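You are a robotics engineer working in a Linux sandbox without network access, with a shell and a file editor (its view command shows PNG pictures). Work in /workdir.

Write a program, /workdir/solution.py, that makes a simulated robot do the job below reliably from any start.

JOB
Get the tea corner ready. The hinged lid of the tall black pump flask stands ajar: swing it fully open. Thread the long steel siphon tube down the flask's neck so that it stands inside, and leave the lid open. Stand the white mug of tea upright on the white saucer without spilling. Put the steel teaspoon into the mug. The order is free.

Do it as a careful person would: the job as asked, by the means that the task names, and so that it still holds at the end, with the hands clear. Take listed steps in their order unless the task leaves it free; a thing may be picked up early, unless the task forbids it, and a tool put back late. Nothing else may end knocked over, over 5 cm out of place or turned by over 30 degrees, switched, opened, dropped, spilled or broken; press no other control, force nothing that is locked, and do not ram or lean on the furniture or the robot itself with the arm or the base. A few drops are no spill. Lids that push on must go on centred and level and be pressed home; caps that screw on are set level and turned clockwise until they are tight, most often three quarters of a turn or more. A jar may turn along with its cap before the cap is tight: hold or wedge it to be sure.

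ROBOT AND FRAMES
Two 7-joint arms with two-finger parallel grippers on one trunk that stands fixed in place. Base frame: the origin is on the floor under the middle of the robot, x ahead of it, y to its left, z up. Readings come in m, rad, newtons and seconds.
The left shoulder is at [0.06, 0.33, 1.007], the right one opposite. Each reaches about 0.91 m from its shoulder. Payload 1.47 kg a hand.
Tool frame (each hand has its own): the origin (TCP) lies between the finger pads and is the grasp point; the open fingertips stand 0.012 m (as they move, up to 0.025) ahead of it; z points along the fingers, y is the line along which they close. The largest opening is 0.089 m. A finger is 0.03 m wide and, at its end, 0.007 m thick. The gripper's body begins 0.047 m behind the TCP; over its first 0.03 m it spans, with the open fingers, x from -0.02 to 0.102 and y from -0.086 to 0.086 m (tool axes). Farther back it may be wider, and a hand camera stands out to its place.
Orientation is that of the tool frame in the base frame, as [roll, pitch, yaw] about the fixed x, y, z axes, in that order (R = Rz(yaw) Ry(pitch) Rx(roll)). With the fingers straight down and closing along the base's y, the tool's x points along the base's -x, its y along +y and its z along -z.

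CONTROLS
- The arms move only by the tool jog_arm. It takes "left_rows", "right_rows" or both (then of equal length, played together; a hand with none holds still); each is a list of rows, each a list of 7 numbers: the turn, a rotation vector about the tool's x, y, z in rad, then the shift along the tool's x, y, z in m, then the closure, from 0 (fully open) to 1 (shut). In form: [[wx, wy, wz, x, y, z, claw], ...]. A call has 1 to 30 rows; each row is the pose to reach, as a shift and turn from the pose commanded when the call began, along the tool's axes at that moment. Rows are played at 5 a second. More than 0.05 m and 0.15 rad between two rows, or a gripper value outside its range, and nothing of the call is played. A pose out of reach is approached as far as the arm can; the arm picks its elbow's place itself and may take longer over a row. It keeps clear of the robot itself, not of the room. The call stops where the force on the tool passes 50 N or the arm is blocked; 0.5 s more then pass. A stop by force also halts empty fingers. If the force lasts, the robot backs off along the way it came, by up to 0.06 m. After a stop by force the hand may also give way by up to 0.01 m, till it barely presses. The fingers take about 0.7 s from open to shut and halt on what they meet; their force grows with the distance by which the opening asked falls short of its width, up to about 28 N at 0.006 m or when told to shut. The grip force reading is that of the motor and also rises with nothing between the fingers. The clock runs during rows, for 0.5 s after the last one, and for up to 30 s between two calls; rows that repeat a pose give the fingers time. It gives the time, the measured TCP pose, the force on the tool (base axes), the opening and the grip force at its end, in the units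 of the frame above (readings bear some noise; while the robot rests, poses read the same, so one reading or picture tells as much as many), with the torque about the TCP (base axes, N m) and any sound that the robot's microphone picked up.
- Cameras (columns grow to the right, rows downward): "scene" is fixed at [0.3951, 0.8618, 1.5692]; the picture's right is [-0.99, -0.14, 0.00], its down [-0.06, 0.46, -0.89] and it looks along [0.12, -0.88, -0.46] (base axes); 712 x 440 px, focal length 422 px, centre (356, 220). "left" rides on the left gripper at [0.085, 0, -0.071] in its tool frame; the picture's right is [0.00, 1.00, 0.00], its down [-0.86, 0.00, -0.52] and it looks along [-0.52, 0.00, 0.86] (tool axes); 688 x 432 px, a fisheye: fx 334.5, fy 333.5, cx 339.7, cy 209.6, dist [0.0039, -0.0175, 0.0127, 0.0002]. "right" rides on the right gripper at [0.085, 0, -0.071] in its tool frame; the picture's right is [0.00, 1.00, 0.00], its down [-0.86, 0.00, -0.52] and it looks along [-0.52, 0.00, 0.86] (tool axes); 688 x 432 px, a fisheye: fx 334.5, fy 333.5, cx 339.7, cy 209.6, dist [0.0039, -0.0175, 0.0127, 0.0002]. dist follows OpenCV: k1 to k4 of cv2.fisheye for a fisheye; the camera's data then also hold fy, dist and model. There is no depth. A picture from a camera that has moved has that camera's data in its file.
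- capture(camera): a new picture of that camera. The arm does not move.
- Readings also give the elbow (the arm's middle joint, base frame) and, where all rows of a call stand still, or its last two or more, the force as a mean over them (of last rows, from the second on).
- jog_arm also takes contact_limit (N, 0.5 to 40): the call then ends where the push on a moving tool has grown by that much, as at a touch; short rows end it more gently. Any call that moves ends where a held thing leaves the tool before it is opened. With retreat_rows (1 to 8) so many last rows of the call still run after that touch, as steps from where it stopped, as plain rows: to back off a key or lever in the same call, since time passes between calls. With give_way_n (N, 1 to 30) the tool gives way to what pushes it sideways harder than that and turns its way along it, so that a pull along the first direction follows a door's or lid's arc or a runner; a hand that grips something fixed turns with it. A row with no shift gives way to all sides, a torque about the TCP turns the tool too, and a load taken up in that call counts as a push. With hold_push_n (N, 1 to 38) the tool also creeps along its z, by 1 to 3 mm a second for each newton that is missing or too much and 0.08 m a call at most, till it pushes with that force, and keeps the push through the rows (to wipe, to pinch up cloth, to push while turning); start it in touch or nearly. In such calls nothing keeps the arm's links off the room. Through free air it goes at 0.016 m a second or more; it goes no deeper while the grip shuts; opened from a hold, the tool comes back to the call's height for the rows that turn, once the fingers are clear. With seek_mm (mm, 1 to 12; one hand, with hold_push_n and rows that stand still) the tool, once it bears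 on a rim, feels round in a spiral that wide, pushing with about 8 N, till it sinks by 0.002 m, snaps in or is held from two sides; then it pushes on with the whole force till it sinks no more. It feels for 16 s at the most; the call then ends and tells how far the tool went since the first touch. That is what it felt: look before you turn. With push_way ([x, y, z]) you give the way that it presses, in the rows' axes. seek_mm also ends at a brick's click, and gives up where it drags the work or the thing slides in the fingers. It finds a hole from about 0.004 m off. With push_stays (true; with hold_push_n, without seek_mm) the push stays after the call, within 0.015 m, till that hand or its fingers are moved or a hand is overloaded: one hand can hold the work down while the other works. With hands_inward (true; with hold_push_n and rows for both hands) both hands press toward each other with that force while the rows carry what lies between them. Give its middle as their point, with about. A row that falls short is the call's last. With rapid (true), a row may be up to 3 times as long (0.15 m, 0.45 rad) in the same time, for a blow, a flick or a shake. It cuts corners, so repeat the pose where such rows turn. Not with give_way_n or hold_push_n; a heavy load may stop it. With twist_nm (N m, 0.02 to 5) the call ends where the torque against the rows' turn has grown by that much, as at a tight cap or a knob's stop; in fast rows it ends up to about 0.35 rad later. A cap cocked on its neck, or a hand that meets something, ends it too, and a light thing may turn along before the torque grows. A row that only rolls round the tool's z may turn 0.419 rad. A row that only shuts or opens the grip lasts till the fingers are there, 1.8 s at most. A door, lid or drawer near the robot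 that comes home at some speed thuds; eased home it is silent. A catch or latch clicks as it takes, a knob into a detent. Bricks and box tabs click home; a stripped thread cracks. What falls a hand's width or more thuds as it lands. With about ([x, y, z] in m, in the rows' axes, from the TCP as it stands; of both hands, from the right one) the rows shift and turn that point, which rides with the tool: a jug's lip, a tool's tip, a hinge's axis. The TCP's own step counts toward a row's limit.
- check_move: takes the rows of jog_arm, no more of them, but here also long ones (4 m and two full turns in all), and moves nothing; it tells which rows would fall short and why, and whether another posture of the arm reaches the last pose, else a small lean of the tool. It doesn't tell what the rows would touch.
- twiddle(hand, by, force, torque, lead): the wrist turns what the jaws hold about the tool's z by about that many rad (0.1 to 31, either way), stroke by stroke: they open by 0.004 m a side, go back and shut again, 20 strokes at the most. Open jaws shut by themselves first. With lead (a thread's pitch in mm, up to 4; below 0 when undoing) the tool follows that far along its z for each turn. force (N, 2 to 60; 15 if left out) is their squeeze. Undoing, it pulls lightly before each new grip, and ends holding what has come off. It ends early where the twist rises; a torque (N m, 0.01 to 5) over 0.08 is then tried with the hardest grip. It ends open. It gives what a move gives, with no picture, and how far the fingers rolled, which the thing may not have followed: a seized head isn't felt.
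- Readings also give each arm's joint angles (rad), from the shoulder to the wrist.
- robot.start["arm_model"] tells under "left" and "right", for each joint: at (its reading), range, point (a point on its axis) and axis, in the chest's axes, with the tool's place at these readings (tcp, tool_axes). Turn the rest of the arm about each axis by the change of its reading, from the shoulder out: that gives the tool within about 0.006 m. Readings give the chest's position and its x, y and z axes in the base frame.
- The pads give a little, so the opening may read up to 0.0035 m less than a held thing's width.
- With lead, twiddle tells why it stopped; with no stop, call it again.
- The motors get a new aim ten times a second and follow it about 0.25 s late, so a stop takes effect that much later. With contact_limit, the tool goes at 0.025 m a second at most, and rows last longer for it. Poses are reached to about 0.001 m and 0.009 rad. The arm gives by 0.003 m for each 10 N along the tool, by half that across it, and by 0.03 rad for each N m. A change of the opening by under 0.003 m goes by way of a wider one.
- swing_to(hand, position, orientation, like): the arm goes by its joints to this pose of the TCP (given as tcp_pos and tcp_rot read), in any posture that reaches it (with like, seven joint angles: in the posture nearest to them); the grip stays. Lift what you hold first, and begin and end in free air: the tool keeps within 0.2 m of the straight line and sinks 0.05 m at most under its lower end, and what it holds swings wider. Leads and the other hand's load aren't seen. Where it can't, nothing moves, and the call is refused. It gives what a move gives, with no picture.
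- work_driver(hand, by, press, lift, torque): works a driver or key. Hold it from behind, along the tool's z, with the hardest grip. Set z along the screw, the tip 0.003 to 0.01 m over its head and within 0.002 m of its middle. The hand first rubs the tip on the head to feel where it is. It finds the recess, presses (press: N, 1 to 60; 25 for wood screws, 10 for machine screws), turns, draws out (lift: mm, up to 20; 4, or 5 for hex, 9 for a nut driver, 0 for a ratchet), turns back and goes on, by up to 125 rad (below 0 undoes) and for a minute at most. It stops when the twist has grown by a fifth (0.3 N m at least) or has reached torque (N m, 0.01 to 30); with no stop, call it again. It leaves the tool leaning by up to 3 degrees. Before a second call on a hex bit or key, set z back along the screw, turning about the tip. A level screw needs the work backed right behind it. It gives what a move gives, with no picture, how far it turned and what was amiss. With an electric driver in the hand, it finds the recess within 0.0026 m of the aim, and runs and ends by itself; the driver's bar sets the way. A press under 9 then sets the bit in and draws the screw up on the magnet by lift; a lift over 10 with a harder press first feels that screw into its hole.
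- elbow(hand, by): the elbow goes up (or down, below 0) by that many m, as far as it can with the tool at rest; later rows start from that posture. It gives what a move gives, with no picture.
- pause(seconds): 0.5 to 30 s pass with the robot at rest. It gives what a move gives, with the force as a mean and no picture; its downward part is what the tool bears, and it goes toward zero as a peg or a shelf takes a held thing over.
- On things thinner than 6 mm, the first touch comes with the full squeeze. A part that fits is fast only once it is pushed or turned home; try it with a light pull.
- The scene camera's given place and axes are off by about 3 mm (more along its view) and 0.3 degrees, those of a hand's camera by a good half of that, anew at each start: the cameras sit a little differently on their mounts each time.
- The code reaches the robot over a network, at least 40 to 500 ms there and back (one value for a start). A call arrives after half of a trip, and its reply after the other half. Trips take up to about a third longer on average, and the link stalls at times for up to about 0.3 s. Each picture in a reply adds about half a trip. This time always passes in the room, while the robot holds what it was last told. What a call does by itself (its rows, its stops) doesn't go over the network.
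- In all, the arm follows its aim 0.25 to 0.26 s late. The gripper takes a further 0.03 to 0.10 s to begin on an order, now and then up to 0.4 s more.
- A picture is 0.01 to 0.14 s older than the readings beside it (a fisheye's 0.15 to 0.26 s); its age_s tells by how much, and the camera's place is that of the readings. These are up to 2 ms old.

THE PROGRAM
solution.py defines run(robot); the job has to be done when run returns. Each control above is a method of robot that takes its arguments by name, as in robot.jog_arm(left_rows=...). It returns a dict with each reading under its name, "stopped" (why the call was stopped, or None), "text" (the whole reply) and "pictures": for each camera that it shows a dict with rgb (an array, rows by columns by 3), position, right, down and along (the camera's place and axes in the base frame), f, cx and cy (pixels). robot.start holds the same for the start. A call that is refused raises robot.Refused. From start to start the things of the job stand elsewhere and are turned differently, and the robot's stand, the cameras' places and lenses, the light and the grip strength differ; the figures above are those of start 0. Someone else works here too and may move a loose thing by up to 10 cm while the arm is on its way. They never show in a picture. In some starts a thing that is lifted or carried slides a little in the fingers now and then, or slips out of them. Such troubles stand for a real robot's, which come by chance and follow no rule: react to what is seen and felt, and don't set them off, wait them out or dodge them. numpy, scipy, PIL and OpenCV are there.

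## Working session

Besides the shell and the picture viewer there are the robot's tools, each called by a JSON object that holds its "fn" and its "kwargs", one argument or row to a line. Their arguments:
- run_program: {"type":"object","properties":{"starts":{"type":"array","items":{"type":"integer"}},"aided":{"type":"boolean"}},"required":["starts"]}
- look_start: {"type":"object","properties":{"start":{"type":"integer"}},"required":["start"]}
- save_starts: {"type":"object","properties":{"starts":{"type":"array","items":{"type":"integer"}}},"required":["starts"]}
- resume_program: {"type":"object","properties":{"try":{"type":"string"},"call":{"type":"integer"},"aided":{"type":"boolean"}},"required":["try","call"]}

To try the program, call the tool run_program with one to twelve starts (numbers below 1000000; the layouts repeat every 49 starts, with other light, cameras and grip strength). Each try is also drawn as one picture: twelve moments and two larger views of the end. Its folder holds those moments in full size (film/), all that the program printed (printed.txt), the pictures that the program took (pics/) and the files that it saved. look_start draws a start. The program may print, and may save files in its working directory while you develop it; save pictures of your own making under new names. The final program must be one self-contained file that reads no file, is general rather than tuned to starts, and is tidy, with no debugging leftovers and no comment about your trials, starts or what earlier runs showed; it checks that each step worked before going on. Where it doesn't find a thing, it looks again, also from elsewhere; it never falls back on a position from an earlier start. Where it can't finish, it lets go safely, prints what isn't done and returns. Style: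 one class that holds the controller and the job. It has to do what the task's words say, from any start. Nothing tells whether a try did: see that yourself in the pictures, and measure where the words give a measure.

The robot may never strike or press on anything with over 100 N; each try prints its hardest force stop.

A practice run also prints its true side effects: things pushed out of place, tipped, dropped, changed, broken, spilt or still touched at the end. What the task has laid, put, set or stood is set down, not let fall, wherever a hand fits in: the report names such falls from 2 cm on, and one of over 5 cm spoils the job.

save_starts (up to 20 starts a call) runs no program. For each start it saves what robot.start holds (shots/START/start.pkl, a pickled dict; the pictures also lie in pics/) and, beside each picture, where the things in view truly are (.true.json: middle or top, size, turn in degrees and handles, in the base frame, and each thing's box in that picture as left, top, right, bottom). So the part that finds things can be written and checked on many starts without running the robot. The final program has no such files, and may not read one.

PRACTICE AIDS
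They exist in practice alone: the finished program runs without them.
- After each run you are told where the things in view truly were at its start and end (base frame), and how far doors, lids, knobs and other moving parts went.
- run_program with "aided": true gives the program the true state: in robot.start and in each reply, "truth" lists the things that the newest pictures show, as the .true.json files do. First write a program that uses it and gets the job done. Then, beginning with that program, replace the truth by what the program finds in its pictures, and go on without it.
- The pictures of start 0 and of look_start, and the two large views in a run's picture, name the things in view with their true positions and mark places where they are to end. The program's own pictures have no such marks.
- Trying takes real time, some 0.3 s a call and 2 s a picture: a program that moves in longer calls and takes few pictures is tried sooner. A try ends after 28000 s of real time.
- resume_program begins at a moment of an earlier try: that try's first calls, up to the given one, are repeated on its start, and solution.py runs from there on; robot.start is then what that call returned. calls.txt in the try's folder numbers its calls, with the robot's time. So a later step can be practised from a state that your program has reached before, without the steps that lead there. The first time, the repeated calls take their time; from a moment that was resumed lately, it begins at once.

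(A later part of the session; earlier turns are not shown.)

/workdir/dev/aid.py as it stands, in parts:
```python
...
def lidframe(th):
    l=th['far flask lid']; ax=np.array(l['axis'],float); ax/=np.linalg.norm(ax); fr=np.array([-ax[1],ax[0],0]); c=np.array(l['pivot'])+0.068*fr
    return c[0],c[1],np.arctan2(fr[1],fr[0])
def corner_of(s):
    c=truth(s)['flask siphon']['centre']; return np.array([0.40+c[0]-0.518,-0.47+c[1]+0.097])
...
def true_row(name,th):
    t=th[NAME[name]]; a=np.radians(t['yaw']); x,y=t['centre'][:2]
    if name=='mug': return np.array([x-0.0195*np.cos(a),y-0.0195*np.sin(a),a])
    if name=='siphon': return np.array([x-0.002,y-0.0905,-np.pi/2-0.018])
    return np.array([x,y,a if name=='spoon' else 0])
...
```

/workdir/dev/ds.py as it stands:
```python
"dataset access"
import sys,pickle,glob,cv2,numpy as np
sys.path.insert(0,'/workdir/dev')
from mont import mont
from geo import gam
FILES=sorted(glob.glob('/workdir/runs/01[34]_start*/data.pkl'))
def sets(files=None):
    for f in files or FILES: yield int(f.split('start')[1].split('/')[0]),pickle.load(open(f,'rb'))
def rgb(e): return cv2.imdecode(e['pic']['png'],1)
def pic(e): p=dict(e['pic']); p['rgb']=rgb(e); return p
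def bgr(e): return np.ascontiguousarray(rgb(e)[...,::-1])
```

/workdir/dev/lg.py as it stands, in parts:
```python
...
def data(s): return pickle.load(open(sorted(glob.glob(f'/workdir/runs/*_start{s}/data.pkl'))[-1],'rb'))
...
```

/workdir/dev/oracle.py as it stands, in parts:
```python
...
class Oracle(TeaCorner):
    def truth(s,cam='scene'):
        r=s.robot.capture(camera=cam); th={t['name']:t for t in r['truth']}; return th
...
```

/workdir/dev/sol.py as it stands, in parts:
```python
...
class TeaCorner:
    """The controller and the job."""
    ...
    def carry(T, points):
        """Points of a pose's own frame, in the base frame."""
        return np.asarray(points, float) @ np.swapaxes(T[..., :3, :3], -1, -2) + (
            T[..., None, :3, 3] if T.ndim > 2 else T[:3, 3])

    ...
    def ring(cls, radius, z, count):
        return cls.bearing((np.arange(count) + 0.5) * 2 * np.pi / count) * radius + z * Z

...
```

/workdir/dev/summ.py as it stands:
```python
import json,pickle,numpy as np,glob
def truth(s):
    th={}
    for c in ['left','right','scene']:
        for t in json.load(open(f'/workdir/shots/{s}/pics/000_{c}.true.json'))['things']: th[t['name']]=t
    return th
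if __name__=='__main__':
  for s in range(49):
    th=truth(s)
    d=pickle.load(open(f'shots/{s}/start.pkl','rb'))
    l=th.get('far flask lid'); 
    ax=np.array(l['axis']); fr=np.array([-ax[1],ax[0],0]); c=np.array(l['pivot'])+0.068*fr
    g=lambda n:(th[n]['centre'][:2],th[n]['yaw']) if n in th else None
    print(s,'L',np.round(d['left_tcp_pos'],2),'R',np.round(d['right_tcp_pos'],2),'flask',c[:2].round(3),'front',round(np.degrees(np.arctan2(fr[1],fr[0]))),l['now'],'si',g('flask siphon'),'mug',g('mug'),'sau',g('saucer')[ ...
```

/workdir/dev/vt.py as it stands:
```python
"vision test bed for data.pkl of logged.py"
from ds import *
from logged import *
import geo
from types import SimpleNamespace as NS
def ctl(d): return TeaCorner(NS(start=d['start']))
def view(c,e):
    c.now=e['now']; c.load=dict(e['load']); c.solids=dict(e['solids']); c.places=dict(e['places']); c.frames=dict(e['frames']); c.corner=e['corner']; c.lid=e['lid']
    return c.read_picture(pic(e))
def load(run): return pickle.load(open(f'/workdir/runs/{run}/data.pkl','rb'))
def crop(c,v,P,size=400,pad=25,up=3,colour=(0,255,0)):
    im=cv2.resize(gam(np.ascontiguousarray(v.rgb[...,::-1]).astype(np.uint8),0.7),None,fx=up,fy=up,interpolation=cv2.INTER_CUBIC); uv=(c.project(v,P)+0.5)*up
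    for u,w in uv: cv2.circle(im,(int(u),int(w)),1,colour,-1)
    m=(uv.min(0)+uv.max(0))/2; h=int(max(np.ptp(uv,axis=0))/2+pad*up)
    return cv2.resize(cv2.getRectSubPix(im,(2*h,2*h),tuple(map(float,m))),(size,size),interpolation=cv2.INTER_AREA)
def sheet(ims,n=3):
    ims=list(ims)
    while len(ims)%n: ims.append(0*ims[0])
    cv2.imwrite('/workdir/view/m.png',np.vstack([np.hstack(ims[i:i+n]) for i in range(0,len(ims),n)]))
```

```bash
cd /workdir; cat dev/parts/2c_flask.py dev/parts/2d_track.py; sed -n 170,215p dev/parts/1_core.py; cat dev/stub.py dev/logged.py dev/build.py dev/lg dev/ed.py
```

```text
    # ---------------------------------------------------------------- finding the flask

    def flask_shapes(self):
        """The convex parts of the flask, from the farthest to the nearest: (whether it is black, its corners)."""
        turned = [np.concatenate([self.ring(*ring, 20) for ring in rings]) for rings in FLASK_RINGS]
        mirrored = [np.r_[half, np.multiply(half, (1, -1, 1))] for half in FLASK_HALVES]
        return mirrored[:3] + turned[:3] + mirrored[3:] + [part + 0.0686 * X for part in turned[3:]]

    def darkness(self, view, smear):
        """A measure whose sum is highest over a dark patch that a lighter ground surrounds."""
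        gx, gy = self.slopes(view.shade, smear)
        size = np.sqrt(gx * gx + gy * gy + (0.06 / smear) ** 2)
        outflow = cv2.Sobel(gx / size, -1, 1, 0, scale=0.125) + cv2.Sobel(gy / size, -1, 0, 1, scale=0.125)
        usual = np.median(view.shade[view.free > 0])
        dark = np.clip((usual - 0.5 - view.shade) / 0.3, -1, 1)
        distance = np.linalg.norm(self.corner + (0.3, 0.3, 1.1) - view.position)
        return view, (outflow + dark * np.float32(20 * max(distance, 0.3) / view.f)) * view.free

    def flask_match(self, seen, rows, parts=range(10)):
        """How well the views bear out the flask's outline for rows of x, y, heading and lid angle."""
        frames, shapes = self.pose(rows[:, :3] * (1, 1, 0), self.spin(Z, rows[:, 2])), self.flask_shapes()
        lids = frames @ self.pose(HINGE, self.spin(-Y, rows[:, 3]))
        corners, total = [self.carry(lids if k > 6 else frames, shapes[k]) for k in parts], np.zeros(len(rows))
        for view, evidence in seen:
            outlines = [np.clip(self.project(view, points), -900, 1500) for points in corners]
            low = np.clip(np.min([part.min(1) for part in outlines], 0), 0, evidence.shape[::-1]).astype(int)
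            high = np.clip(np.max([part.max(1) for part in outlines], 0) + 2, 0, evidence.shape[::-1]).astype(int)
            outlines = [np.int32(np.round(8 * (part - low[:, None]))) for part in outlines]
            for n in np.flatnonzero((high > low).all(1)):
                patch = evidence[low[n, 1]:high[n, 1], low[n, 0]:high[n, 0]]
                mask = np.zeros(patch.shape, np.uint8)
                for k, outline in zip(parts, outlines):
                    cv2.fillConvexPoly(mask, cv2.convexHull(outline[n]), int(k != 4), cv2.LINE_8, 3)
                total[n] += cv2.mean(patch, mask)[0] * cv2.countNonZero(mask)
        return total

    def search_flask(self, views, finest):
        """The flask's x, y, heading and lid angle that fit the views, last of all the finest, and a score: over 1 if it is there."""
        rough, sharp = [self.darkness(view, 2.5) for view in views], [self.darkness(view, 1.0) for view in finest]
        places = self.grid(np.arange(0.05, 0.5, 0.015), np.arange(0.05, 0.72, 0.015)).reshape(-1, 3) + self.corner
        rows = np.c_[places, np.zeros(len(places))]
        rows = rows[np.argsort(-self.flask_match(rough, rows, (3, 4, 5)))[:8]]
        rows = self.climb(lambda rows: self.flask_match(rough, rows, (3, 4, 5)), rows, (.012, .012, 0, 0), 6, 6)[0]
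        rows = rows[np.sort(np.unique(np.round(rows / 0.03), axis=0, return_index=True)[1])[:3]]
        place, heading, lid = self.mesh(np.arange(len(rows)), np.arange(24) * np.pi / 12, (0.6, 1.1, LID_OPEN))
        rows = np.c_[rows[place, :2], heading, lid]
        rows = rows[np.argsort(-self.flask_match(rough, rows))[:10]]
        rows = self.climb(lambda rows: self.flask_match(rough, rows), rows, (.007, .007, .12, .15), 7, 8)[0]
        rows = np.r_[rows[:3], np.c_[rows[:2, :3], [LID_OPEN] * 2]]
        rows, values = self.climb(lambda rows: self.flask_match(sharp, rows), rows, (.004, .004, .05, .05), 10, 12)
        return rows[0], values[0] / sum(view.f / np.linalg.norm(view.position - (*rows[0, :2], 1.1)) for view in finest)

    # ---------------------------------------------------------------- keeping track of the things

    def hinge(self, angle):
        return self.frames["flask"] @ self.pose(HINGE, self.spin(-Y, angle))

    def note_flask(self, row):
        frame = self.frames["flask"] = self.pose(row[:3] * (1, 1, 0), self.spin(Z, row[2]))
        self.lid = row[3]
        self.solids["flask"] = self.build(FLASK, frame) + [self.post(0, 0, 0.068, 1.14, 1.176, frame, bore=0.059)]
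        self.solids["lid"] = self.build(LID, self.hinge(self.lid))

    def note(self, name, row):
        self.places[name], self.frames[name] = row, self.standing(name, row[None])[0]
        self.solids[name] = self.build(SHAPES[name], self.frames[name])

    def watch(self):
        self.scenes.append(self.capture("scene"))
        return self.scenes[-1]

    def look_over(self, spot):
        points = self.corner + (*spot, COUNTER + 0.02) + self.grid(np.linspace(-.13, .13, 3), np.linspace(-.17, .17, 3))
        return self.from_above(self.look(points.reshape(-1, 3), ["unseen", *SHAPES], (0.3, 0.38), (1.0, np.pi / 2)))

    def look_at(self, name, row, plans=()):
        points = self.carry(self.standing(name, row[None])[0], self.look_of(name)["seen"][:, :3])
        own, nearest = ["unseen", name] + ["saucer"] * (name == "mug"), 0.24 if name == "siphon" else 0.2
        return self.from_above(self.look(points, own, (nearest, nearest + 0.07), (1.1, np.pi / 2),
                                         [plan.position for plan in plans]))

    def find_flask(self, sides):
        """Looks at the flask from one side or two, until it is seen as it was expected."""
        views = []
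        for _ in range(4):
            flask, lid = self.frames["flask"], self.lid
            points = np.r_[self.carry(flask, [(0, 0, 1.05), (.13, 0, 1.15), (0, 0, 1.17), (-.1, 0, 1.1)]),
                           self.carry(self.hinge(lid), [(.19, 0, 0), (.07, 0, .04)])]
            avoid = [*self.carry(flask, [(.3, 0, 1.3), (-.3, 0, 1.3)]), *(view.position for view in views)]
            scene = self.watch()
            views = views[-1:] + [self.look(points, ["flask", "lid", "siphon", "unseen"], (0.3, 0.42), (0, 0.8), avoid)]
            row, score = self.search_flask([scene, *views], views)
            if score > 1:
                self.note_flask(row)
                distance, angle = self.apart(flask, self.frames["flask"])
                if len(views) >= sides and distance < 0.012 and angle < 0.12 and abs(self.lid - lid) < LID_SLACK:
                    return
        raise Trouble("the flask cannot be made out")

    def find(self, name, sides=1):
        """Looks for a thing from one side or two where it was last seen, then all over the counter, and notes its place."""
        self.watch()
        best, place = LIKELY, None
        for spot in [None] * (name in self.places) + SPOTS:
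            with suppress(NoWay):
                row, likeness = self.search(name, [self.look_over(spot)]) if spot else (self.places[name], SURE)
                plans = []
                while likeness > LIKELY and len(plans) < 2:
                    aimed = row
                    plans.append(self.look_at(name, aimed, plans))
                    row, likeness = self.search(name, plans)
                    if len(plans) >= sides and likeness > SURE and np.linalg.norm(row[:2] - aimed[:2]) < 0.04:
                        return self.note(name, row)
                if likeness > best:
                    best, place = likeness, row
        if place is None:
            self.solids.pop(name, None)
            raise Lost(f"the {name} is nowhere to be seen")
        return self.note(name, place)

    def confirm(self, name):
        """Makes sure that the scene camera shows no change where a thing stands."""
        earlier, view = self.scenes[::-1], self.watch()
        area = self.outline(view, self.solids[name]) > 0
        for before in earlier:
            both = area & (view.free * before.free > 0)
            if both.sum() > 0.3 * area.sum():
                if np.corrcoef(view.slope[both].ravel(), before.slope[both].ravel())[0, 1] < 0.4:
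                    raise Trouble(f"the {name} has been moved")
                return

    def check(self, name, hand):
        """Looks at a thing that the hand has come close to, and betters its place."""
        if name == "flask":
            return self.confirm(name)
        known, plan = self.places[name], self.from_above(self.capture(hand))
        row, likeness = self.search(name, [plan], known)
        near = np.linalg.norm(row[:2] - known[:2]) < 0.012
        if likeness > SURE:
            unturned = near and (name == "mug" or np.cos(row[2] - known[2]) > 0.99)
            return self.note(name, np.r_[row[:2], known[2]] if unturned else row)
        if not (near and likeness > CHANCE) and self.in_sight(name, plan) > 0.5:
            raise Trouble(f"the {name} is no longer where it was")

    def follow_shift(self, name, planned, way):
        """The way moved along with a thing that is close to where the way was planned for."""
        distance, angle = self.apart(planned, self.frames[name])
        if distance > 0.015 or angle > 0.2:
            raise Trouble(f"the {name} has been moved")
        return self.frames[name] @ np.linalg.inv(planned) @ way
        return self.links(self.chain[hand].twists, q)[:, 6] @ self.chain[hand].tool

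    def solve(self, hand, q, goals, rounds):
        """Joint angles for the goals by least joint motion, as the arm itself finds them, and which are met."""
        chain, q, unmet = self.chain[hand], q.copy(), np.arange(len(q))
        for k in range(rounds + 1):
            links = self.links(chain.twists, q[unmet])
            tool = links[:, 6] @ chain.tool
            turn = goals[unmet, :3, :3] @ np.swapaxes(tool[:, :3, :3], 1, 2)
            axis = (turn - np.swapaxes(turn, 1, 2))[:, [2, 0, 1], [1, 2, 0]]
            sine = np.linalg.norm(axis, axis=1) + 1e-12
            angle = np.arctan2(sine, np.trace(turn, axis1=1, axis2=2) - 1)
            error = np.c_[goals[unmet, :3, 3] - tool[:, :3, 3], axis * (angle / sine)[:, None]]
            off = np.linalg.norm(error, axis=1) > 5e-4
            unmet = unmet[off]
            if k == rounds or not len(unmet):
                return q, np.bincount(unmet, minlength=len(q)) == 0
            axes, points = np.moveaxis(links[off, :, :3] @ chain.lines, -1, 0)
            Jt = np.concatenate([np.cross(axes, tool[off, None, :3, 3] - points), axes], 2)
            step = (Jt @ np.linalg.solve(np.swapaxes(Jt, 1, 2) @ Jt + 2e-4 * np.eye(6), error[off, :, None]))[..., 0]
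            step *= np.minimum(1, 0.5 / (np.abs(step).max(1, keepdims=True) + 1e-9))
            q[unmet] = np.clip(q[unmet] + step, *chain.range.T)

    def follow(self, hand, q, ways):
        """The postures that arms starting at q pass through along their ways, and which ways can be followed."""
        postures, good = [], np.ones(len(q), bool)
        for k in range(ways.shape[1]):
            after, met = self.solve(hand, q, ways[:, k], 5)
            good &= met & (np.abs(after - q).max(1) < 0.6)
            q = after
            postures.append(q)
        return np.stack(postures, 1), good

    def slack(self, hand, q):
        """How far the joints are from their ends, the elbow from being stretched, shoulder and wrist from locking."""
        limits, unlocked = self.chain[hand].range, np.hypot(np.sin(q[..., [1, 5]]), np.cos(q[..., [2, 4]]))
        margins = q - limits[:, 0], limits[:, 1] - q, q[..., [3]] - 0.50, 2 * unlocked - (0.5, 0.25)
        return np.concatenate(margins, -1).min(-1)

    def spare_reach(self, poses, hands=HANDS):
        """Roughly how much farther than to these tool poses the nearest of these hands could reach."""
        wrists = poses[..., :3, 3] - 0.246 * poses[..., :3, 2]
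        return 0.71 - np.min([np.linalg.norm(wrists - self.chain[hand].shoulder, axis=-1) for hand in hands], 0)

    @staticmethod
    def fingertip(opening):
import sys
sys.path.insert(0, "/workdir/dev")
from logged import run
"the real program with a log (log.txt) and tagged pictures (data.pkl); the truth, if given, is only logged"
from aid import *
import traceback,inspect,builtins
def chain(k=2): return '<'.join([f.function for f in inspect.stack(0)[k:] if f.filename.endswith('sol.py')][:3])
class Logged(TeaCorner):
    def setup(s): s.th={}; s.data=[]; s.f=open('log.txt','w'); s.merge(s.robot.start.get('truth')); s.t0=time.process_time()
    def say(s,*a): print('%5.0f'%s.now['time_s'],s.robot.n,*a,file=s.f,flush=True)
    def merge(s,ts):
        s.th=dict(s.th)
        for t in ts or []: s.th[t['name']]=t
    def capture(s,cam):
        r=s.robot.capture(camera=cam); s.merge(r.get('truth')); p=dict(r['pictures'][cam]); v=s.read_picture(p)
        p['png']=cv2.imencode('.png',p.pop('rgb'))[1]
        s.data.append(dict(tag=chain(),cam=cam,pic=p,th=s.th,seen=[t['name'] for t in r.get('truth') or []],now={k:v for k,v in s.now.items() if k not in('pictures','text','truth')},load=dict(s.load),
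            solids=dict(s.solids),places=dict(s.places),frames=dict(s.frames),corner=s.corner,lid=s.lid,lifted=set(s.lifted),nscenes=len(s.scenes)))
        return v
    def err(s,name,row):
        if NAME[name] not in s.th: return np.round(row,3)
        e=row-true_row(name,s.th); return '[%.1f %.1f %.0f]'%(1000*e[0],1000*e[1],np.degrees(wrap(e[2])))
    def search(s,name,plans,known=None):
        row,like=TeaCorner.search(s,name,plans,known); rows,v=s.rivals; far=np.linalg.norm(rows[:,:2]-row[:2],axis=1)>0.03
        s.say(' #%d'%(len(s.data)-1),chain(),name,len(plans),s.err(name,row),'like %.2f'%like,'gap %.2f'%(v[0]-v[far].max(initial=-9)),'' if known is None else 'vis %.2f'%s.in_sight(name,plans[0]))
        return row,like
    def search_flask(s,views,finest):
        row,sc=TeaCorner.search_flask(s,views,finest); e=row
        if 'far flask lid' in s.th: e=row-np.r_[lidframe(s.th),np.radians(s.th['far flask lid']['now'])]
        s.say(' #%d'%(len(s.data)-1),chain(),'flask',len(finest),'[%.1f %.1f %.0f %.0f]'%(1000*e[0],1000*e[1],np.degrees(wrap(e[2])),np.degrees(e[3])),'lid %.0f score %.2f'%(np.degrees(row[3]),sc)); return row,sc
    def ease(s,hand,poses,limit,step=0.005):
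        r=TeaCorner.ease(s,hand,poses,limit,step)
        if s.now['stopped'] or r>0.003: s.say('  ease',chain(),hand,'short %.3f'%r,s.now[hand+'_ft_force'])
        return r
    def hold(s,hand,name,frame,balls): s.say('  hold',hand,name,s.opening(hand)); TeaCorner.hold(s,hand,name,frame,balls)
    def reach_neck(s,hand):
        w=TeaCorner.reach_neck(s,hand); s.say('  rise',list(RISES)[11-len(w)],'grip',np.round(s.grip[[2,0],[2,3]],3)); return w
    def siphon_has_slid(s,hand):
        s.gauged=0,0,-9,np.zeros(3); r=TeaCorner.siphon_has_slid(s,hand); g=s.gauged
        s.say(' #%d'%(len(s.data)-1),'slid',r,'%.1fmm %.1fdeg like %.2f'%(g[0]*1000,np.degrees(g[1]),g[2]),np.round(1000*(g[3]-s.th['flask siphon']['centre'])) if s.th else ''); return r
    def reach_lid(s):
        r=TeaCorner.reach_lid(s); s.say('  lid',r[0],r[2],'%.0f'%np.degrees(r[3])); return r
    def neck_is_covered(s):
        r=TeaCorner.neck_is_covered(s); s.say(' #%d'%(len(s.data)-1),'covered',r); return r
    def tea_hidden(s,*a):
        r=TeaCorner.tea_hidden(s,*a); s.say(' #%d'%(len(s.data)-1),'tea %.3f'%r); return r
    def attempt(s,is_done,act):
        r=TeaCorner.attempt(s,is_done,act); s.say('==',act.__name__,r); return r
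def run(robot):
    import sol
    n=which(robot); r=Spy(robot,False); r.pics=type('N',(),{'append':lambda s,x:0})(); c=Logged(r); c.setup(); t0=time.time()
    sol.print=lambda *a: (c.say('!!',*a),builtins.print(*a))
    try: c.work()
    except Exception as e: c.say(traceback.format_exc()); print(traceback.format_exc()[-600:])
    c.say('real %.0fs cpu %.0fs'%(time.time()-t0,time.process_time()-c.t0))
    pickle.dump(dict(n=n,data=c.data,log=r.log,start={k:v for k,v in robot.start.items() if k!='pictures'}),open('data.pkl','wb'))
import glob,sys
def source(): return ''.join(open(f).read() for f in sorted(glob.glob('/workdir/dev/parts/*.py')))
if __name__=='__main__':
    s=source(); open('/workdir/dev/sol.py','w').write(s)
    if len(sys.argv)>1: open('/workdir/solution.py','w').write(s)
#!/bin/bash
# lg run [grep-v pattern]
sed -e 's/<attempt<work//; s/<attempt//; s/<thread_siphon//; s/_is_open//; s/_is_placed//; s/  */ /g; s/gap 9\.[0-9]*//' /workdir/runs/$1/log.txt | cut -c1-${W:-105}
"tiny editor for the parts"
import glob
def _find(a):
    hits=[f for f in glob.glob('/workdir/dev/parts/*.py') if a in open(f).read()]
    assert len(hits)==1 and open(hits[0]).read().count(a)==1,(a,hits)
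    return hits[0],open(hits[0]).read()
def rep(a,b):
    f,s=_find(a); open(f,'w').write(s.replace(a,b))
def cut(a,b,new):
    f,s=_find(a); i=s.index(a); j=s.index(b,i) if b else len(s); open(f,'w').write(s[:i]+new+s[j:])
```

```bash
cd /workdir; cat dev/grips.py; dev/py dev/grips.py; cat dev/aid.py
```

```text
"spoon grips and how they fared"
from vt import *
import glob
np.set_printoptions(precision=3,suppress=True,linewidth=200)
for f in sorted(glob.glob('/workdir/runs/0*/data.pkl')):
    run=f.split('/')[-2]
    if run<(sys.argv[1] if len(sys.argv)>1 else '018'): continue
    d=pickle.load(open(f,'rb')); L=d['log']; c=ctl(d)
    for k,(n,kw,r) in enumerate(L):
        h='left' if 'left_rows' in kw else 'right'
        if k and kw[h+'_rows'][-1][6]==1 and L[k-1][1].get(h+'_rows',[[1]*7])[-1][6]<1 and 0.002<r[h+'_opening']<0.02 and r[h+'_tcp_pos'][2]<0.94:
            th={t['name']:t for t in r.get('truth') or []}
            if 'teaspoon' not in th: continue
            c.now=r; T=np.linalg.inv(c.standing('spoon',true_row('spoon',th)[None])[0])@c.tool(h); tip=c.carry(T,c.fingertip(r[h+'_opening'])*Z)
            if np.linalg.norm(tip[:2])>0.08: continue
            ws=[]; end='ok'
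            for _,kw2,q in L[k+1:]:
                if h+'_rows' not in kw2: continue
                if kw2[h+'_rows'][-1][6]<1: break
                ws.append(q[h+'_opening'])
                if q[h+'_opening']<0.001: c.now=q; end='SLIP fingers %.0f deg off vertical'%np.degrees(np.arccos(-c.tool(h)[2,2])); break
            print(run[1:3]+run[9:],'along %.0f z %.1f slant %.2f'%(1000*tip[0],1000*tip[2],np.arcsin(T[0,2])),'w',np.round(1000*np.array([r[h+'_opening']]+ws)).astype(int),end)
18343 along -48 z 0.2 slant 0.00 w [9 9 8 8 0] SLIP fingers 73 deg off vertical
18344 along -43 z 3.9 slant 0.00 w [4 4 4 3 3] ok
18346 along -44 z -0.1 slant -0.00 w [4 4 4 4] ok
18347 along -42 z -0.4 slant 0.00 w [9 9 9 9 9] ok
18348 along -30 z 0.2 slant -0.00 w [9 9 9 9 9] ok
18349 along -41 z -0.2 slant -0.00 w [9 9 9 2] ok
18351 along -44 z -0.2 slant -0.00 w [9 9 9 9] ok
18352 along -47 z 2.6 slant -0.20 w [8 8 8 8 8] ok
20402 along -44 z -0.0 slant -0.00 w [9 9 9 9 9 9] ok
21354 along -40 z -0.1 slant -0.00 w [9 9 9 0] SLIP fingers 49 deg off vertical
21354 along -45 z 1.9 slant -0.00 w [4 4 4 4 4] ok
21355 along -39 z 2.5 slant -0.20 w [8 8 8 8 8 8] ok
21356 along -34 z -0.2 slant 0.00 w [9 0] SLIP fingers 0 deg off vertical
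21356 along -34 z -0.1 slant 0.00 w [9 9 9 9 9] ok
21357 along -42 z 0.2 slant -0.00 w [9 9 9 9 9 9] ok
21358 along -43 z 2.6 slant -0.20 w [8 8 8 8 8 8] ok
21359 along -47 z -0.3 slant 0.00 w [9 9 9 9 9 9] ok
21360 along -45 z -0.2 slant -0.00 w [9 9 9 9 9 9] ok
21361 along -44 z -0.0 slant 0.00 w [9 9 4 4 4 4 4] ok
22362 along -41 z 2.7 slant -0.20 w [8 8 8 8 8 8] ok
22363 along -40 z 5.7 slant 0.40 w [9 9 0] SLIP fingers 27 deg off vertical
22363 along -44 z -0.2 slant 0.00 w [9 9 9 9 9 9 4] ok
22364 along -41 z 0.2 slant 0.00 w [3 3 3 3 3] ok
22365 along -37 z -0.2 slant 0.00 w [9 9 0] SLIP fingers 13 deg off vertical
22365 along -41 z 0.3 slant 0.00 w [9 0] SLIP fingers 0 deg off vertical
22365 along -49 z -0.3 slant -0.00 w [9 9 9 9 9 9] ok
22366 along -42 z -0.5 slant 0.00 w [9 9 9 9 9 9] ok
22367 along -46 z 0.2 slant -0.00 w [4 4 4 4 4 4] ok
22368 along -49 z -0.0 slant -0.00 w [9 9 9 9 9] ok
22369 along -49 z 2.9 slant 0.00 w [4 4 4 4 4 4] ok
23370 along -49 z 0.1 slant -0.00 w [9 9 9 0] SLIP fingers 73 deg off vertical
23370 along -44 z 3.4 slant -0.01 w [4 4 4 4 4 4] ok
23371 along -45 z -0.1 slant -0.00 w [9 9 9 9 9 0] SLIP fingers 66 deg off vertical
23372 along -46 z -0.0 slant -0.00 w [9 2] ok
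23372 along -42 z -0.3 slant 0.00 w [3 3 3 3 3 3] ok
23374 along -43 z -0.1 slant 0.00 w [9 0] SLIP fingers 0 deg off vertical
23374 along -43 z -0.1 slant 0.00 w [9 9 0] SLIP fingers 22 deg off vertical
23375 along -41 z 0.1 slant -0.00 w [9 9 9 9 9 9] ok
23376 along -40 z 0.1 slant 0.00 w [9 9 9 3 3 3] ok
23377 along -54 z 2.7 slant -0.20 w [8 8 8 8 8 8] ok
import sys,pickle,time,numpy as np
sys.path.insert(0,'/workdir/dev')
from sol import *
np.set_printoptions(precision=3,suppress=True,linewidth=170)
from summ import truth
class Spy:
    def __init__(s,r,verbose=True): s._r=r; s.start=r.start; s.Refused=r.Refused; s.log=[]; s.pics=[]; s.verbose=verbose; s.last=r.start; s.n=0
    def __getattr__(s,name):
        f=getattr(s._r,name)
        def g(**kw):
            t=time.time(); r=f(**kw); s.n+=1
            if name=='capture':
                p=r['pictures'][kw['camera']]; p=dict(p); p['truth']=r.get('truth'); p['name']=kw['camera']; p['read']={k:v for k,v in s.last.items() if k not in('pictures','text')}; s.pics.append(p)
            elif name!='check_move':
                s.last=r; s.log.append((name,kw,{k:v for k,v in r.items() if k!='pictures'}))
                h=kw.get('hand') or ('left' if 'left_rows' in kw else 'right')
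                extra=[l for l in r['text'].split('\n') if not l.startswith(('left_','right_','time_s','chest')) and 'joints allow' not in l]
                if s.verbose: print(s.n,name,h,'t',r['time_s'],r[h+'_tcp_pos'],'F',r[h+'_ft_force'],'w',r[h+'_opening'],r[h+'_grip_force'],('dq',(np.array(r[h+'_joint angles'])-kw['like']).round(2).tolist()) if 'like' in kw else '',r['stopped'] or '',extra or '','%.1fs'%(time.time()-t))
            return r
        return g
    def save(s,name='exp.pkl'): pickle.dump({'log':s.log,'pics':s.pics,'start':s.start},open(name,'wb'))
def which(robot):
    import json
    p=robot.start['pictures']['scene']['position']; best=None
    import os
    return int(os.getcwd().split('start')[-1].split('_')[0])%49
def lidframe(th):
    l=th['far flask lid']; ax=np.array(l['axis'],float); ax/=np.linalg.norm(ax); fr=np.array([-ax[1],ax[0],0]); c=np.array(l['pivot'])+0.068*fr
    return c[0],c[1],np.arctan2(fr[1],fr[0])
def corner_of(s):
    c=truth(s)['flask siphon']['centre']; return np.array([0.40+c[0]-0.518,-0.47+c[1]+0.097])
def furnish(c,n):
    c.corner=np.r_[corner_of(n),0]; c.solids={k:c.build(v,c.pose(c.corner)) for k,v in ROOM.items() if k!='unseen'}
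NAME={'mug':'mug','saucer':'saucer','spoon':'teaspoon','siphon':'flask siphon'}
def wrap(a): return (a+np.pi)%(2*np.pi)-np.pi
def true_row(name,th):
    t=th[NAME[name]]; a=np.radians(t['yaw']); x,y=t['centre'][:2]
    if name=='mug': return np.array([x-0.0195*np.cos(a),y-0.0195*np.sin(a),a])
    if name=='siphon': return np.array([x-0.002,y-0.0905,-np.pi/2-0.018])
    return np.array([x,y,a if name=='spoon' else 0])
def know(c,th,lid=None):
    c.note_flask(np.r_[lidframe(th),np.radians(th['far flask lid']['now']) if lid is None else lid])
    for k in ('saucer','mug','siphon','spoon'):
        if NAME[k] in th: c.note(k,true_row(k,th))
```

```bash
cd /workdir; ls runs | tail -30; cat dev/calls.py; cat dev/slips.py; nproc; cat dev/tests/t5.py; cat /tmp/par.sh
```

```text
018_start347
018_start348
018_start349
018_start351
018_start352
020_start402
021_start354
021_start355
021_start356
021_start357
021_start358
021_start359
021_start360
021_start361
022_start362
022_start363
022_start364
022_start365
022_start366
022_start367
022_start368
022_start369
023_start370
023_start371
023_start372
023_start373
023_start374
023_start375
023_start376
023_start377
"calls.py rundir t0 t1"
import pickle,sys,numpy as np
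d=pickle.load(open(f'/workdir/runs/{sys.argv[1]}/data.pkl','rb')); t0,t1=map(float,sys.argv[2:4])
for n,kw,r in d['log']:
    if t0<=r['time_s']<=t1:
        h='left' if 'left_rows' in kw else 'right'
        print('%.1f'%r['time_s'],h[0],len(kw[h+'_rows']),kw.get('contact_limit',''),r[h+'_tcp_pos'],r[h+'_ft_force'],r[h+'_opening'],(r['stopped'] or '')[11:60],[l for l in r['text'].split('\n') if 'sound' in l or 'hear' in l] or '')
"lists all slip-outs: where from, where to (room corner frame)"
from vt import *
import glob
np.set_printoptions(precision=3,suppress=True,linewidth=200)
for f in sorted(glob.glob('/workdir/runs/0*/data.pkl')):
    run=f.split('/')[-2]
    if run<(sys.argv[1] if len(sys.argv)>1 else '013'): continue
    d=pickle.load(open(f,'rb')); L=d['log']; co=corner_of(d['n']); co=np.r_[co[:2],0]
    for k,(n,kw,r) in enumerate(L):
        h='left' if 'left_rows' in kw else 'right'
        if k and kw[h+'_rows'][-1][6]==1 and r[h+'_opening']<0.001 and L[k-1][2][h+'_opening']>0.003 and L[k-1][1].get(h+'_rows',[[0]*7])[-1][6]==1:
            w=L[k-1][2][h+'_opening']; name='flask siphon' if w>0.03 else 'teaspoon'
            ts=[t for _,_,q in L[k+1:k+4] for t in q.get('truth') or [] if t['name']==name]
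            print(run,name[-6:],np.array(r[h+'_tcp_pos'])-co,'->',(np.array(ts[-1]['centre'])-co,ts[-1]['tilt']) if ts else '?')
2
"mug and spoon planning with shaken places"
import sys; sys.path.insert(0,'/workdir/dev')
from fake import *
class O(TeaCorner):
    def confirm(s,h): pass
    def check(s,n,h): pass
    def find(s,n): pass
    def watch(s): pass
    def carry_mug(s,h,poses): s.move(h,poses); return True
    def ease(s,h,poses,limit,step=.005): s.move(h,poses); return 0.002
    def take(s,h,n,way,w): s.move(h,way); s.claw[h]=1-(w[0]+0.008)/WIDEST; s.jog(h,[s.aim[h]]); s.trail=[s.aim[h]]; s.r0=s.robot.rows; s.notes.append(n[:3]+':'+h[0])
    def let_go(s,h,o,way):
        s.notes.append('rows %d'%(s.robot.rows-s.r0)); TeaCorner.let_go(s,h,o,way)
for s in [int(a) for a in sys.argv[1:]] or range(49):
    f=Fake(s%49); c=O(f); c.notes=[]; furnish(c,s%49); th=truth(s%49); know(c,th,LID_OPEN); del c.solids['siphon']; rng=np.random.default_rng(s); line='%2d'%s
    c.note('mug',c.places['mug']+np.r_[rng.normal(0,.003,2),0])
    try: c.place_mug()
    except Trouble as e: line+=' MUG '+str(e)[-16:]; c.note('mug',np.r_[c.places['saucer'][:2],0]); c.held=None; c.load={h:np.zeros((0,4)) for h in HANDS}
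    p=c.places['spoon']
    while s>=49:
        a=rng.uniform(-3.14,3.14); row=p+np.r_[rng.uniform(.03,.1)*np.array([np.cos(a),np.sin(a)]),0]
        if c.hand_gap(c.standing('spoon',row[None]),SPOON_BALLS,c.scenery(['counter','spoon']))[0]>0.003: c.note('spoon',row); break
    try: c.place_spoon()
    except Trouble as e: line+=' SPOON '+str(e)[-16:]+str(np.round(c.places['spoon']-c.corner,2))
    print(line,*c.notes[::2],*c.notes[3:],flush=True)
export OMP_NUM_THREADS=1 OPENBLAS_NUM_THREADS=1
f=$1; shift
if [ $# -eq 0 ]; then set -- $(seq 0 48); fi
a=();b=();k=0; for s in "$@"; do if [ $((k%2)) -eq 0 ]; then a+=($s); else b+=($s); fi; k=$((k+1)); done
python3 $f "${a[@]}" > /tmp/o1 2>&1 &
if [ ${#b[@]} -gt 0 ]; then python3 $f "${b[@]}" > /tmp/o2 2>&1; else : > /tmp/o2; fi
wait
cat /tmp/o1 /tmp/o2 | sort -n -s | cut -c1-200
```

```bash
cd /workdir; cat > /tmp/pos.py <<'E'
from vt import *
np.set_printoptions(precision=2,suppress=True,linewidth=200)
R=[]
for s in range(49):
    th=truth(s); co=np.r_[corner_of(s),0]
    R.append(np.r_[true_row('spoon',th)-co,(true_row('saucer',th)-co)[:2],(true_row('mug',th)-co)[:2],np.array(lidframe(th))-co,(true_row('siphon',th)-co)[:2],co[:2]])
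R=np.array(R); print('spoon xya, saucer xy, mug xy, flask xya, siphon xy, corner'); 
for q in (0,10,50,90,100): print(np.percentile(R,q,axis=0))
print(R[[19,27,30,31]])
E
dev/py /tmp/pos.py; dev/py dev/slips.py; dev/lg 023_start374 | tail -32
```

```text
spoon xya, saucer xy, mug xy, flask xya, siphon xy, corner
[ 0.01  0.37 -3.12  0.06  0.62  0.24  0.65  0.24  0.17 -3.05  0.12  0.28  0.2  -0.82]
[ 0.05  0.42 -2.7   0.08  0.66  0.27  0.66  0.27  0.19 -1.99  0.12  0.28  0.25 -0.52]
[ 0.19  0.53  0.    0.11  0.68  0.3   0.69  0.34  0.25  0.06  0.12  0.28  0.3  -0.47]
[ 0.25  0.54  1.75  0.15  0.7   0.33  0.73  0.41  0.31  2.22  0.12  0.28  0.4  -0.47]
[ 0.28  0.63  3.09  0.16  0.7   0.38  0.74  0.43  0.37  3.04  0.12  0.28  0.4  -0.47]
[[ 0.19  0.54  0.    0.13  0.68  0.3   0.69  0.4   0.29 -1.09  0.12  0.28  0.4  -0.52]
 [ 0.21  0.52 -0.12  0.12  0.69  0.28  0.69  0.36  0.19  0.83  0.12  0.28  0.35 -0.47]
 [ 0.01  0.63 -1.57  0.14  0.67  0.33  0.7   0.33  0.28 -0.71  0.12  0.28  0.4  -0.52]
 [ 0.05  0.47 -1.85  0.11  0.69  0.3   0.68  0.32  0.27 -1.1   0.12  0.28  0.4  -0.47]]
014_start131 aspoon [0.066 0.334 1.001] -> (array([0.069, 0.376, 0.907]), 18)
014_start205 siphon [0.118 0.247 0.981] -> (array([0.118, 0.375, 0.915]), 84)
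014_start205 aspoon [0.171 0.534 1.108] -> (array([0.199, 0.565, 0.907]), 18)
014_start269 siphon [0.118 0.234 0.995] -> (array([0.078, 0.373, 0.915]), 84)
014_start67 siphon [0.119 0.244 1.019] -> (array([0.179, 0.355, 0.915]), 84)
014_start67 aspoon [0.046 0.549 1.076] -> (array([-0.093,  0.616,  0.036]), 26)
015_start7 siphon [0.074 0.553 1.212] -> (array([-0.109,  1.129,  0.015]), 84)
015_start7 aspoon [0.251 0.536 1.086] -> (array([0.259, 0.408, 0.907]), 0)
016_start67 siphon [0.133 0.35  1.056] -> (array([0.127, 0.413, 0.915]), 84)
016_start67 aspoon [0.231 0.512 0.937] -> (array([0.233, 0.563, 0.907]), 18)
016_start7 siphon [0.085 0.213 1.409] -> (array([0.219, 0.243, 0.915]), 84)
016_start7 aspoon [0.261 0.394 0.95 ] -> (array([0.271, 0.432, 0.907]), 18)
018_start343 aspoon [0.11  0.67  1.147] -> (array([0.144, 0.64 , 0.986]), 18)
018_start344 siphon [0.157 0.238 1.322] -> (array([0.264, 0.087, 0.915]), 84)
018_start347 siphon [0.118 0.275 1.018] -> (array([0.119, 0.376, 0.915]), 84)
021_start354 aspoon [0.118 0.514 1.02 ] -> (array([0.117, 0.515, 0.907]), 13)
021_start356 aspoon [0.128 0.513 0.944] -> (array([0.162, 0.517, 0.907]), 13)
021_start361 siphon [0.13  0.289 1.14 ] -> (array([0.138, 0.4  , 0.915]), 84)
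022_start362 siphon [0.071 0.352 1.311] -> (array([-0.583,  0.081,  0.015]), 84)
022_start363 siphon [0.177 0.211 1.069] -> (array([0.218, 0.301, 0.915]), 84)
022_start363 aspoon [0.153 0.514 1.039] -> (array([0.137, 0.484, 0.907]), 5)
022_start365 aspoon [0.098 0.35  1.023] -> (array([0.068, 0.37 , 0.907]), 13)
022_start365 aspoon [0.083 0.333 0.95 ] -> (array([0.06 , 0.369, 0.908]), 176)
023_start370 siphon [0.118 0.258 1.016] -> (array([0.118, 0.36 , 0.915]), 84)
023_start370 aspoon [0.16  0.559 1.066] -> (array([0.207, 0.586, 0.907]), 13)
023_start371 aspoon [0.129 0.649 1.027] -> (array([0.131, 0.65 , 0.974]), 62)
023_start374 aspoon [0.064 0.511 0.946] -> (array([0.022, 0.484, 0.907]), 5)
023_start374 aspoon [0.055 0.501 0.965] -> (array([-0.222,  0.532,  0.053]), 18)
 308 143 #57 find<place_spoon spoon 1 [415.3 -133.9 -5] like 0.28 gap 0.02 
 314 145 #58 find<place_spoon spoon 1 [541.4 -9.4 37] like 0.37 gap 0.03 
 319 147 #59 find<place_spoon spoon 1 [518.1 -186.8 40] like 0.25 gap 0.00 
 324 149 #60 find<place_spoon spoon 1 [501.6 -159.3 82] like 0.30 gap 0.01 
 329 151 #61 find<place_spoon spoon 1 [403.7 117.5 -102] like 0.49 gap 0.06 
 336 153 #62 find<place_spoon spoon 1 [330.0 -154.0 -32] like 0.34 gap 0.03 
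 343 155 #63 find<place_spoon spoon 1 [503.4 -195.7 52] like 0.28 gap 0.01 
 359 159 #64 find<place_spoon spoon 1 [255.7 -45.7 177] like 0.31 gap 0.01 
 359 159 !! Trouble: the spoon is nowhere to be seen.
 375 163 #66 find<spoon_is_in mug 1 [0.5 3.6 1] like 0.94  
 380 165 #67 tea 0.000
 400 171 #69 find<place_spoon mug 1 [4.2 -5.9 2] like 0.91 gap 0.46 
 406 174 #71 find<place_spoon spoon 1 [339.1 -171.9 -97] like 0.29 gap 0.00 
 414 176 #72 find<place_spoon spoon 1 [326.2 19.2 -84] like 0.45 gap 0.06 
 419 178 #73 find<place_spoon spoon 1 [425.3 -63.8 -36] like 0.30 gap 0.00 
 424 180 #74 find<place_spoon spoon 1 [470.8 -287.9 -6] like 0.31 gap 0.00 
 428 182 #75 find<place_spoon spoon 1 [476.0 95.8 45] like 0.33 gap 0.00 
 433 184 #76 find<place_spoon spoon 1 [276.2 100.9 2] like 0.35 gap 0.01 
 438 186 #77 find<place_spoon spoon 1 [481.0 -274.1 15] like 0.29 gap 0.00 
 457 190 #78 find<place_spoon spoon 1 [262.3 -214.5 -168] like 0.34 gap 0.03 
 457 190 !! Trouble: the spoon is nowhere to be seen.
 457 190 == place_spoon False
 465 193 #80 find<mug saucer 1 [-0.4 0.6 0] like 1.32 gap 0.86 
 467 196 #82 find<mug mug 1 [-2.6 4.1 -2] like 1.11  
 475 199 #83 find<mug mug 2 [0.2 2.4 -2] like 0.91 gap 10.32 
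 475 199 == place_mug True
 481 202 #85 find_flask<lid flask 1 [1.6 -0.4 -0 -1] lid 94 score 1.85
 481 202 == swing_lid True
 490 204 == <lambda> True
 490 204 == <lambda> True
 490 204 !! Not done: the spoon is not seen in the mug.
 490 204 real 1247s cpu 160s
```

```bash
cd /workdir; cat dev/vt.py; cat > /tmp/neck.py <<'E'
from vt import *
import glob
out=[]
for f in sorted(glob.glob('/workdir/runs/0*/data.pkl')):
    run=f.split('/')[-2]
    if run<'015': continue
    d=pickle.load(open(f,'rb'))
    for i,e in enumerate(d['data']):
        if 'neck_is_covered' in e['tag']:
            t=e['th'].get('flask siphon'); out.append((run,i,t and round(t['centre'][2],3)))
print(len(out),[o for o in out if not o[2] or abs(o[2]-1.074)>.003])
E
dev/py /tmp/neck.py
```

```text
"vision test bed for data.pkl of logged.py"
from ds import *
from logged import *
import geo
from types import SimpleNamespace as NS
def ctl(d): return TeaCorner(NS(start=d['start']))
def view(c,e):
    c.now=e['now']; c.load=dict(e['load']); c.solids=dict(e['solids']); c.places=dict(e['places']); c.frames=dict(e['frames']); c.corner=e['corner']; c.lid=e['lid']
    return c.read_picture(pic(e))
def load(run): return pickle.load(open(f'/workdir/runs/{run}/data.pkl','rb'))
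def crop(c,v,P,size=400,pad=25,up=3,colour=(0,255,0)):
    im=cv2.resize(gam(np.ascontiguousarray(v.rgb[...,::-1]).astype(np.uint8),0.7),None,fx=up,fy=up,interpolation=cv2.INTER_CUBIC); uv=(c.project(v,P)+0.5)*up
    for u,w in uv: cv2.circle(im,(int(u),int(w)),1,colour,-1)
    m=(uv.min(0)+uv.max(0))/2; h=int(max(np.ptp(uv,axis=0))/2+pad*up)
    return cv2.resize(cv2.getRectSubPix(im,(2*h,2*h),tuple(map(float,m))),(size,size),interpolation=cv2.INTER_AREA)
def sheet(ims,n=3):
    ims=list(ims)
    while len(ims)%n: ims.append(0*ims[0])
    cv2.imwrite('/workdir/view/m.png',np.vstack([np.hstack(ims[i:i+n]) for i in range(0,len(ims),n)]))
52 [('018_start344', 20, 0.915), ('018_start344', 21, 0.915), ('018_start347', 19, 0.915), ('018_start347', 20, 0.915), ('018_start352', 30, 0.915), ('018_start352', 31, 0.915), ('021_start361', 20, 0.915), ('021_start361', 21, 0.915), ('022_start362', 20, 0.015), ('022_start362', 21, 0.015), ('022_start362', 49, 0.015), ('022_start362', 50, 0.015), ('022_start363', 20, 0.915), ('022_start363', 21, 0.915), ('023_start370', 19, 0.915)]
```

```bash
cd /workdir; cat > /tmp/neck.py <<'E'
from vt import *
import glob
S=[]
for f in sorted(glob.glob('/workdir/runs/0*/data.pkl')):
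    run=f.split('/')[-2]
    if run<'015': continue
    d=pickle.load(open(f,'rb')); c=ctl(d)
    for i,e in enumerate(d['data']):
        t=e['th'].get('flask siphon')
        if 'neck_is_covered' in e['tag']:
            S.append((run,i,abs(t['centre'][2]-1.074)<.01,d['start'],e))
pickle.dump(S,open('/tmp/neck.pkl','wb'))
ims=[]
for run,i,y,st,e in [s for s in S if not s[2]]+[s for s in S if s[2]][::2][:13]:
    c=TeaCorner(NS(start=st)); v=view(c,e); neck=c.carry(c.frames['flask'],NECK*Z)
    im=crop(c,v,neck+c.ring(.045,0,4),size=190,pad=8); cv2.putText(im,'%s %d'%(run[9:],y),(2,12),0,.4,(0,255,255)); ims.append(im)
sheet(ims,7)
E
dev/py /tmp/neck.py
```

```text
(no output)
```

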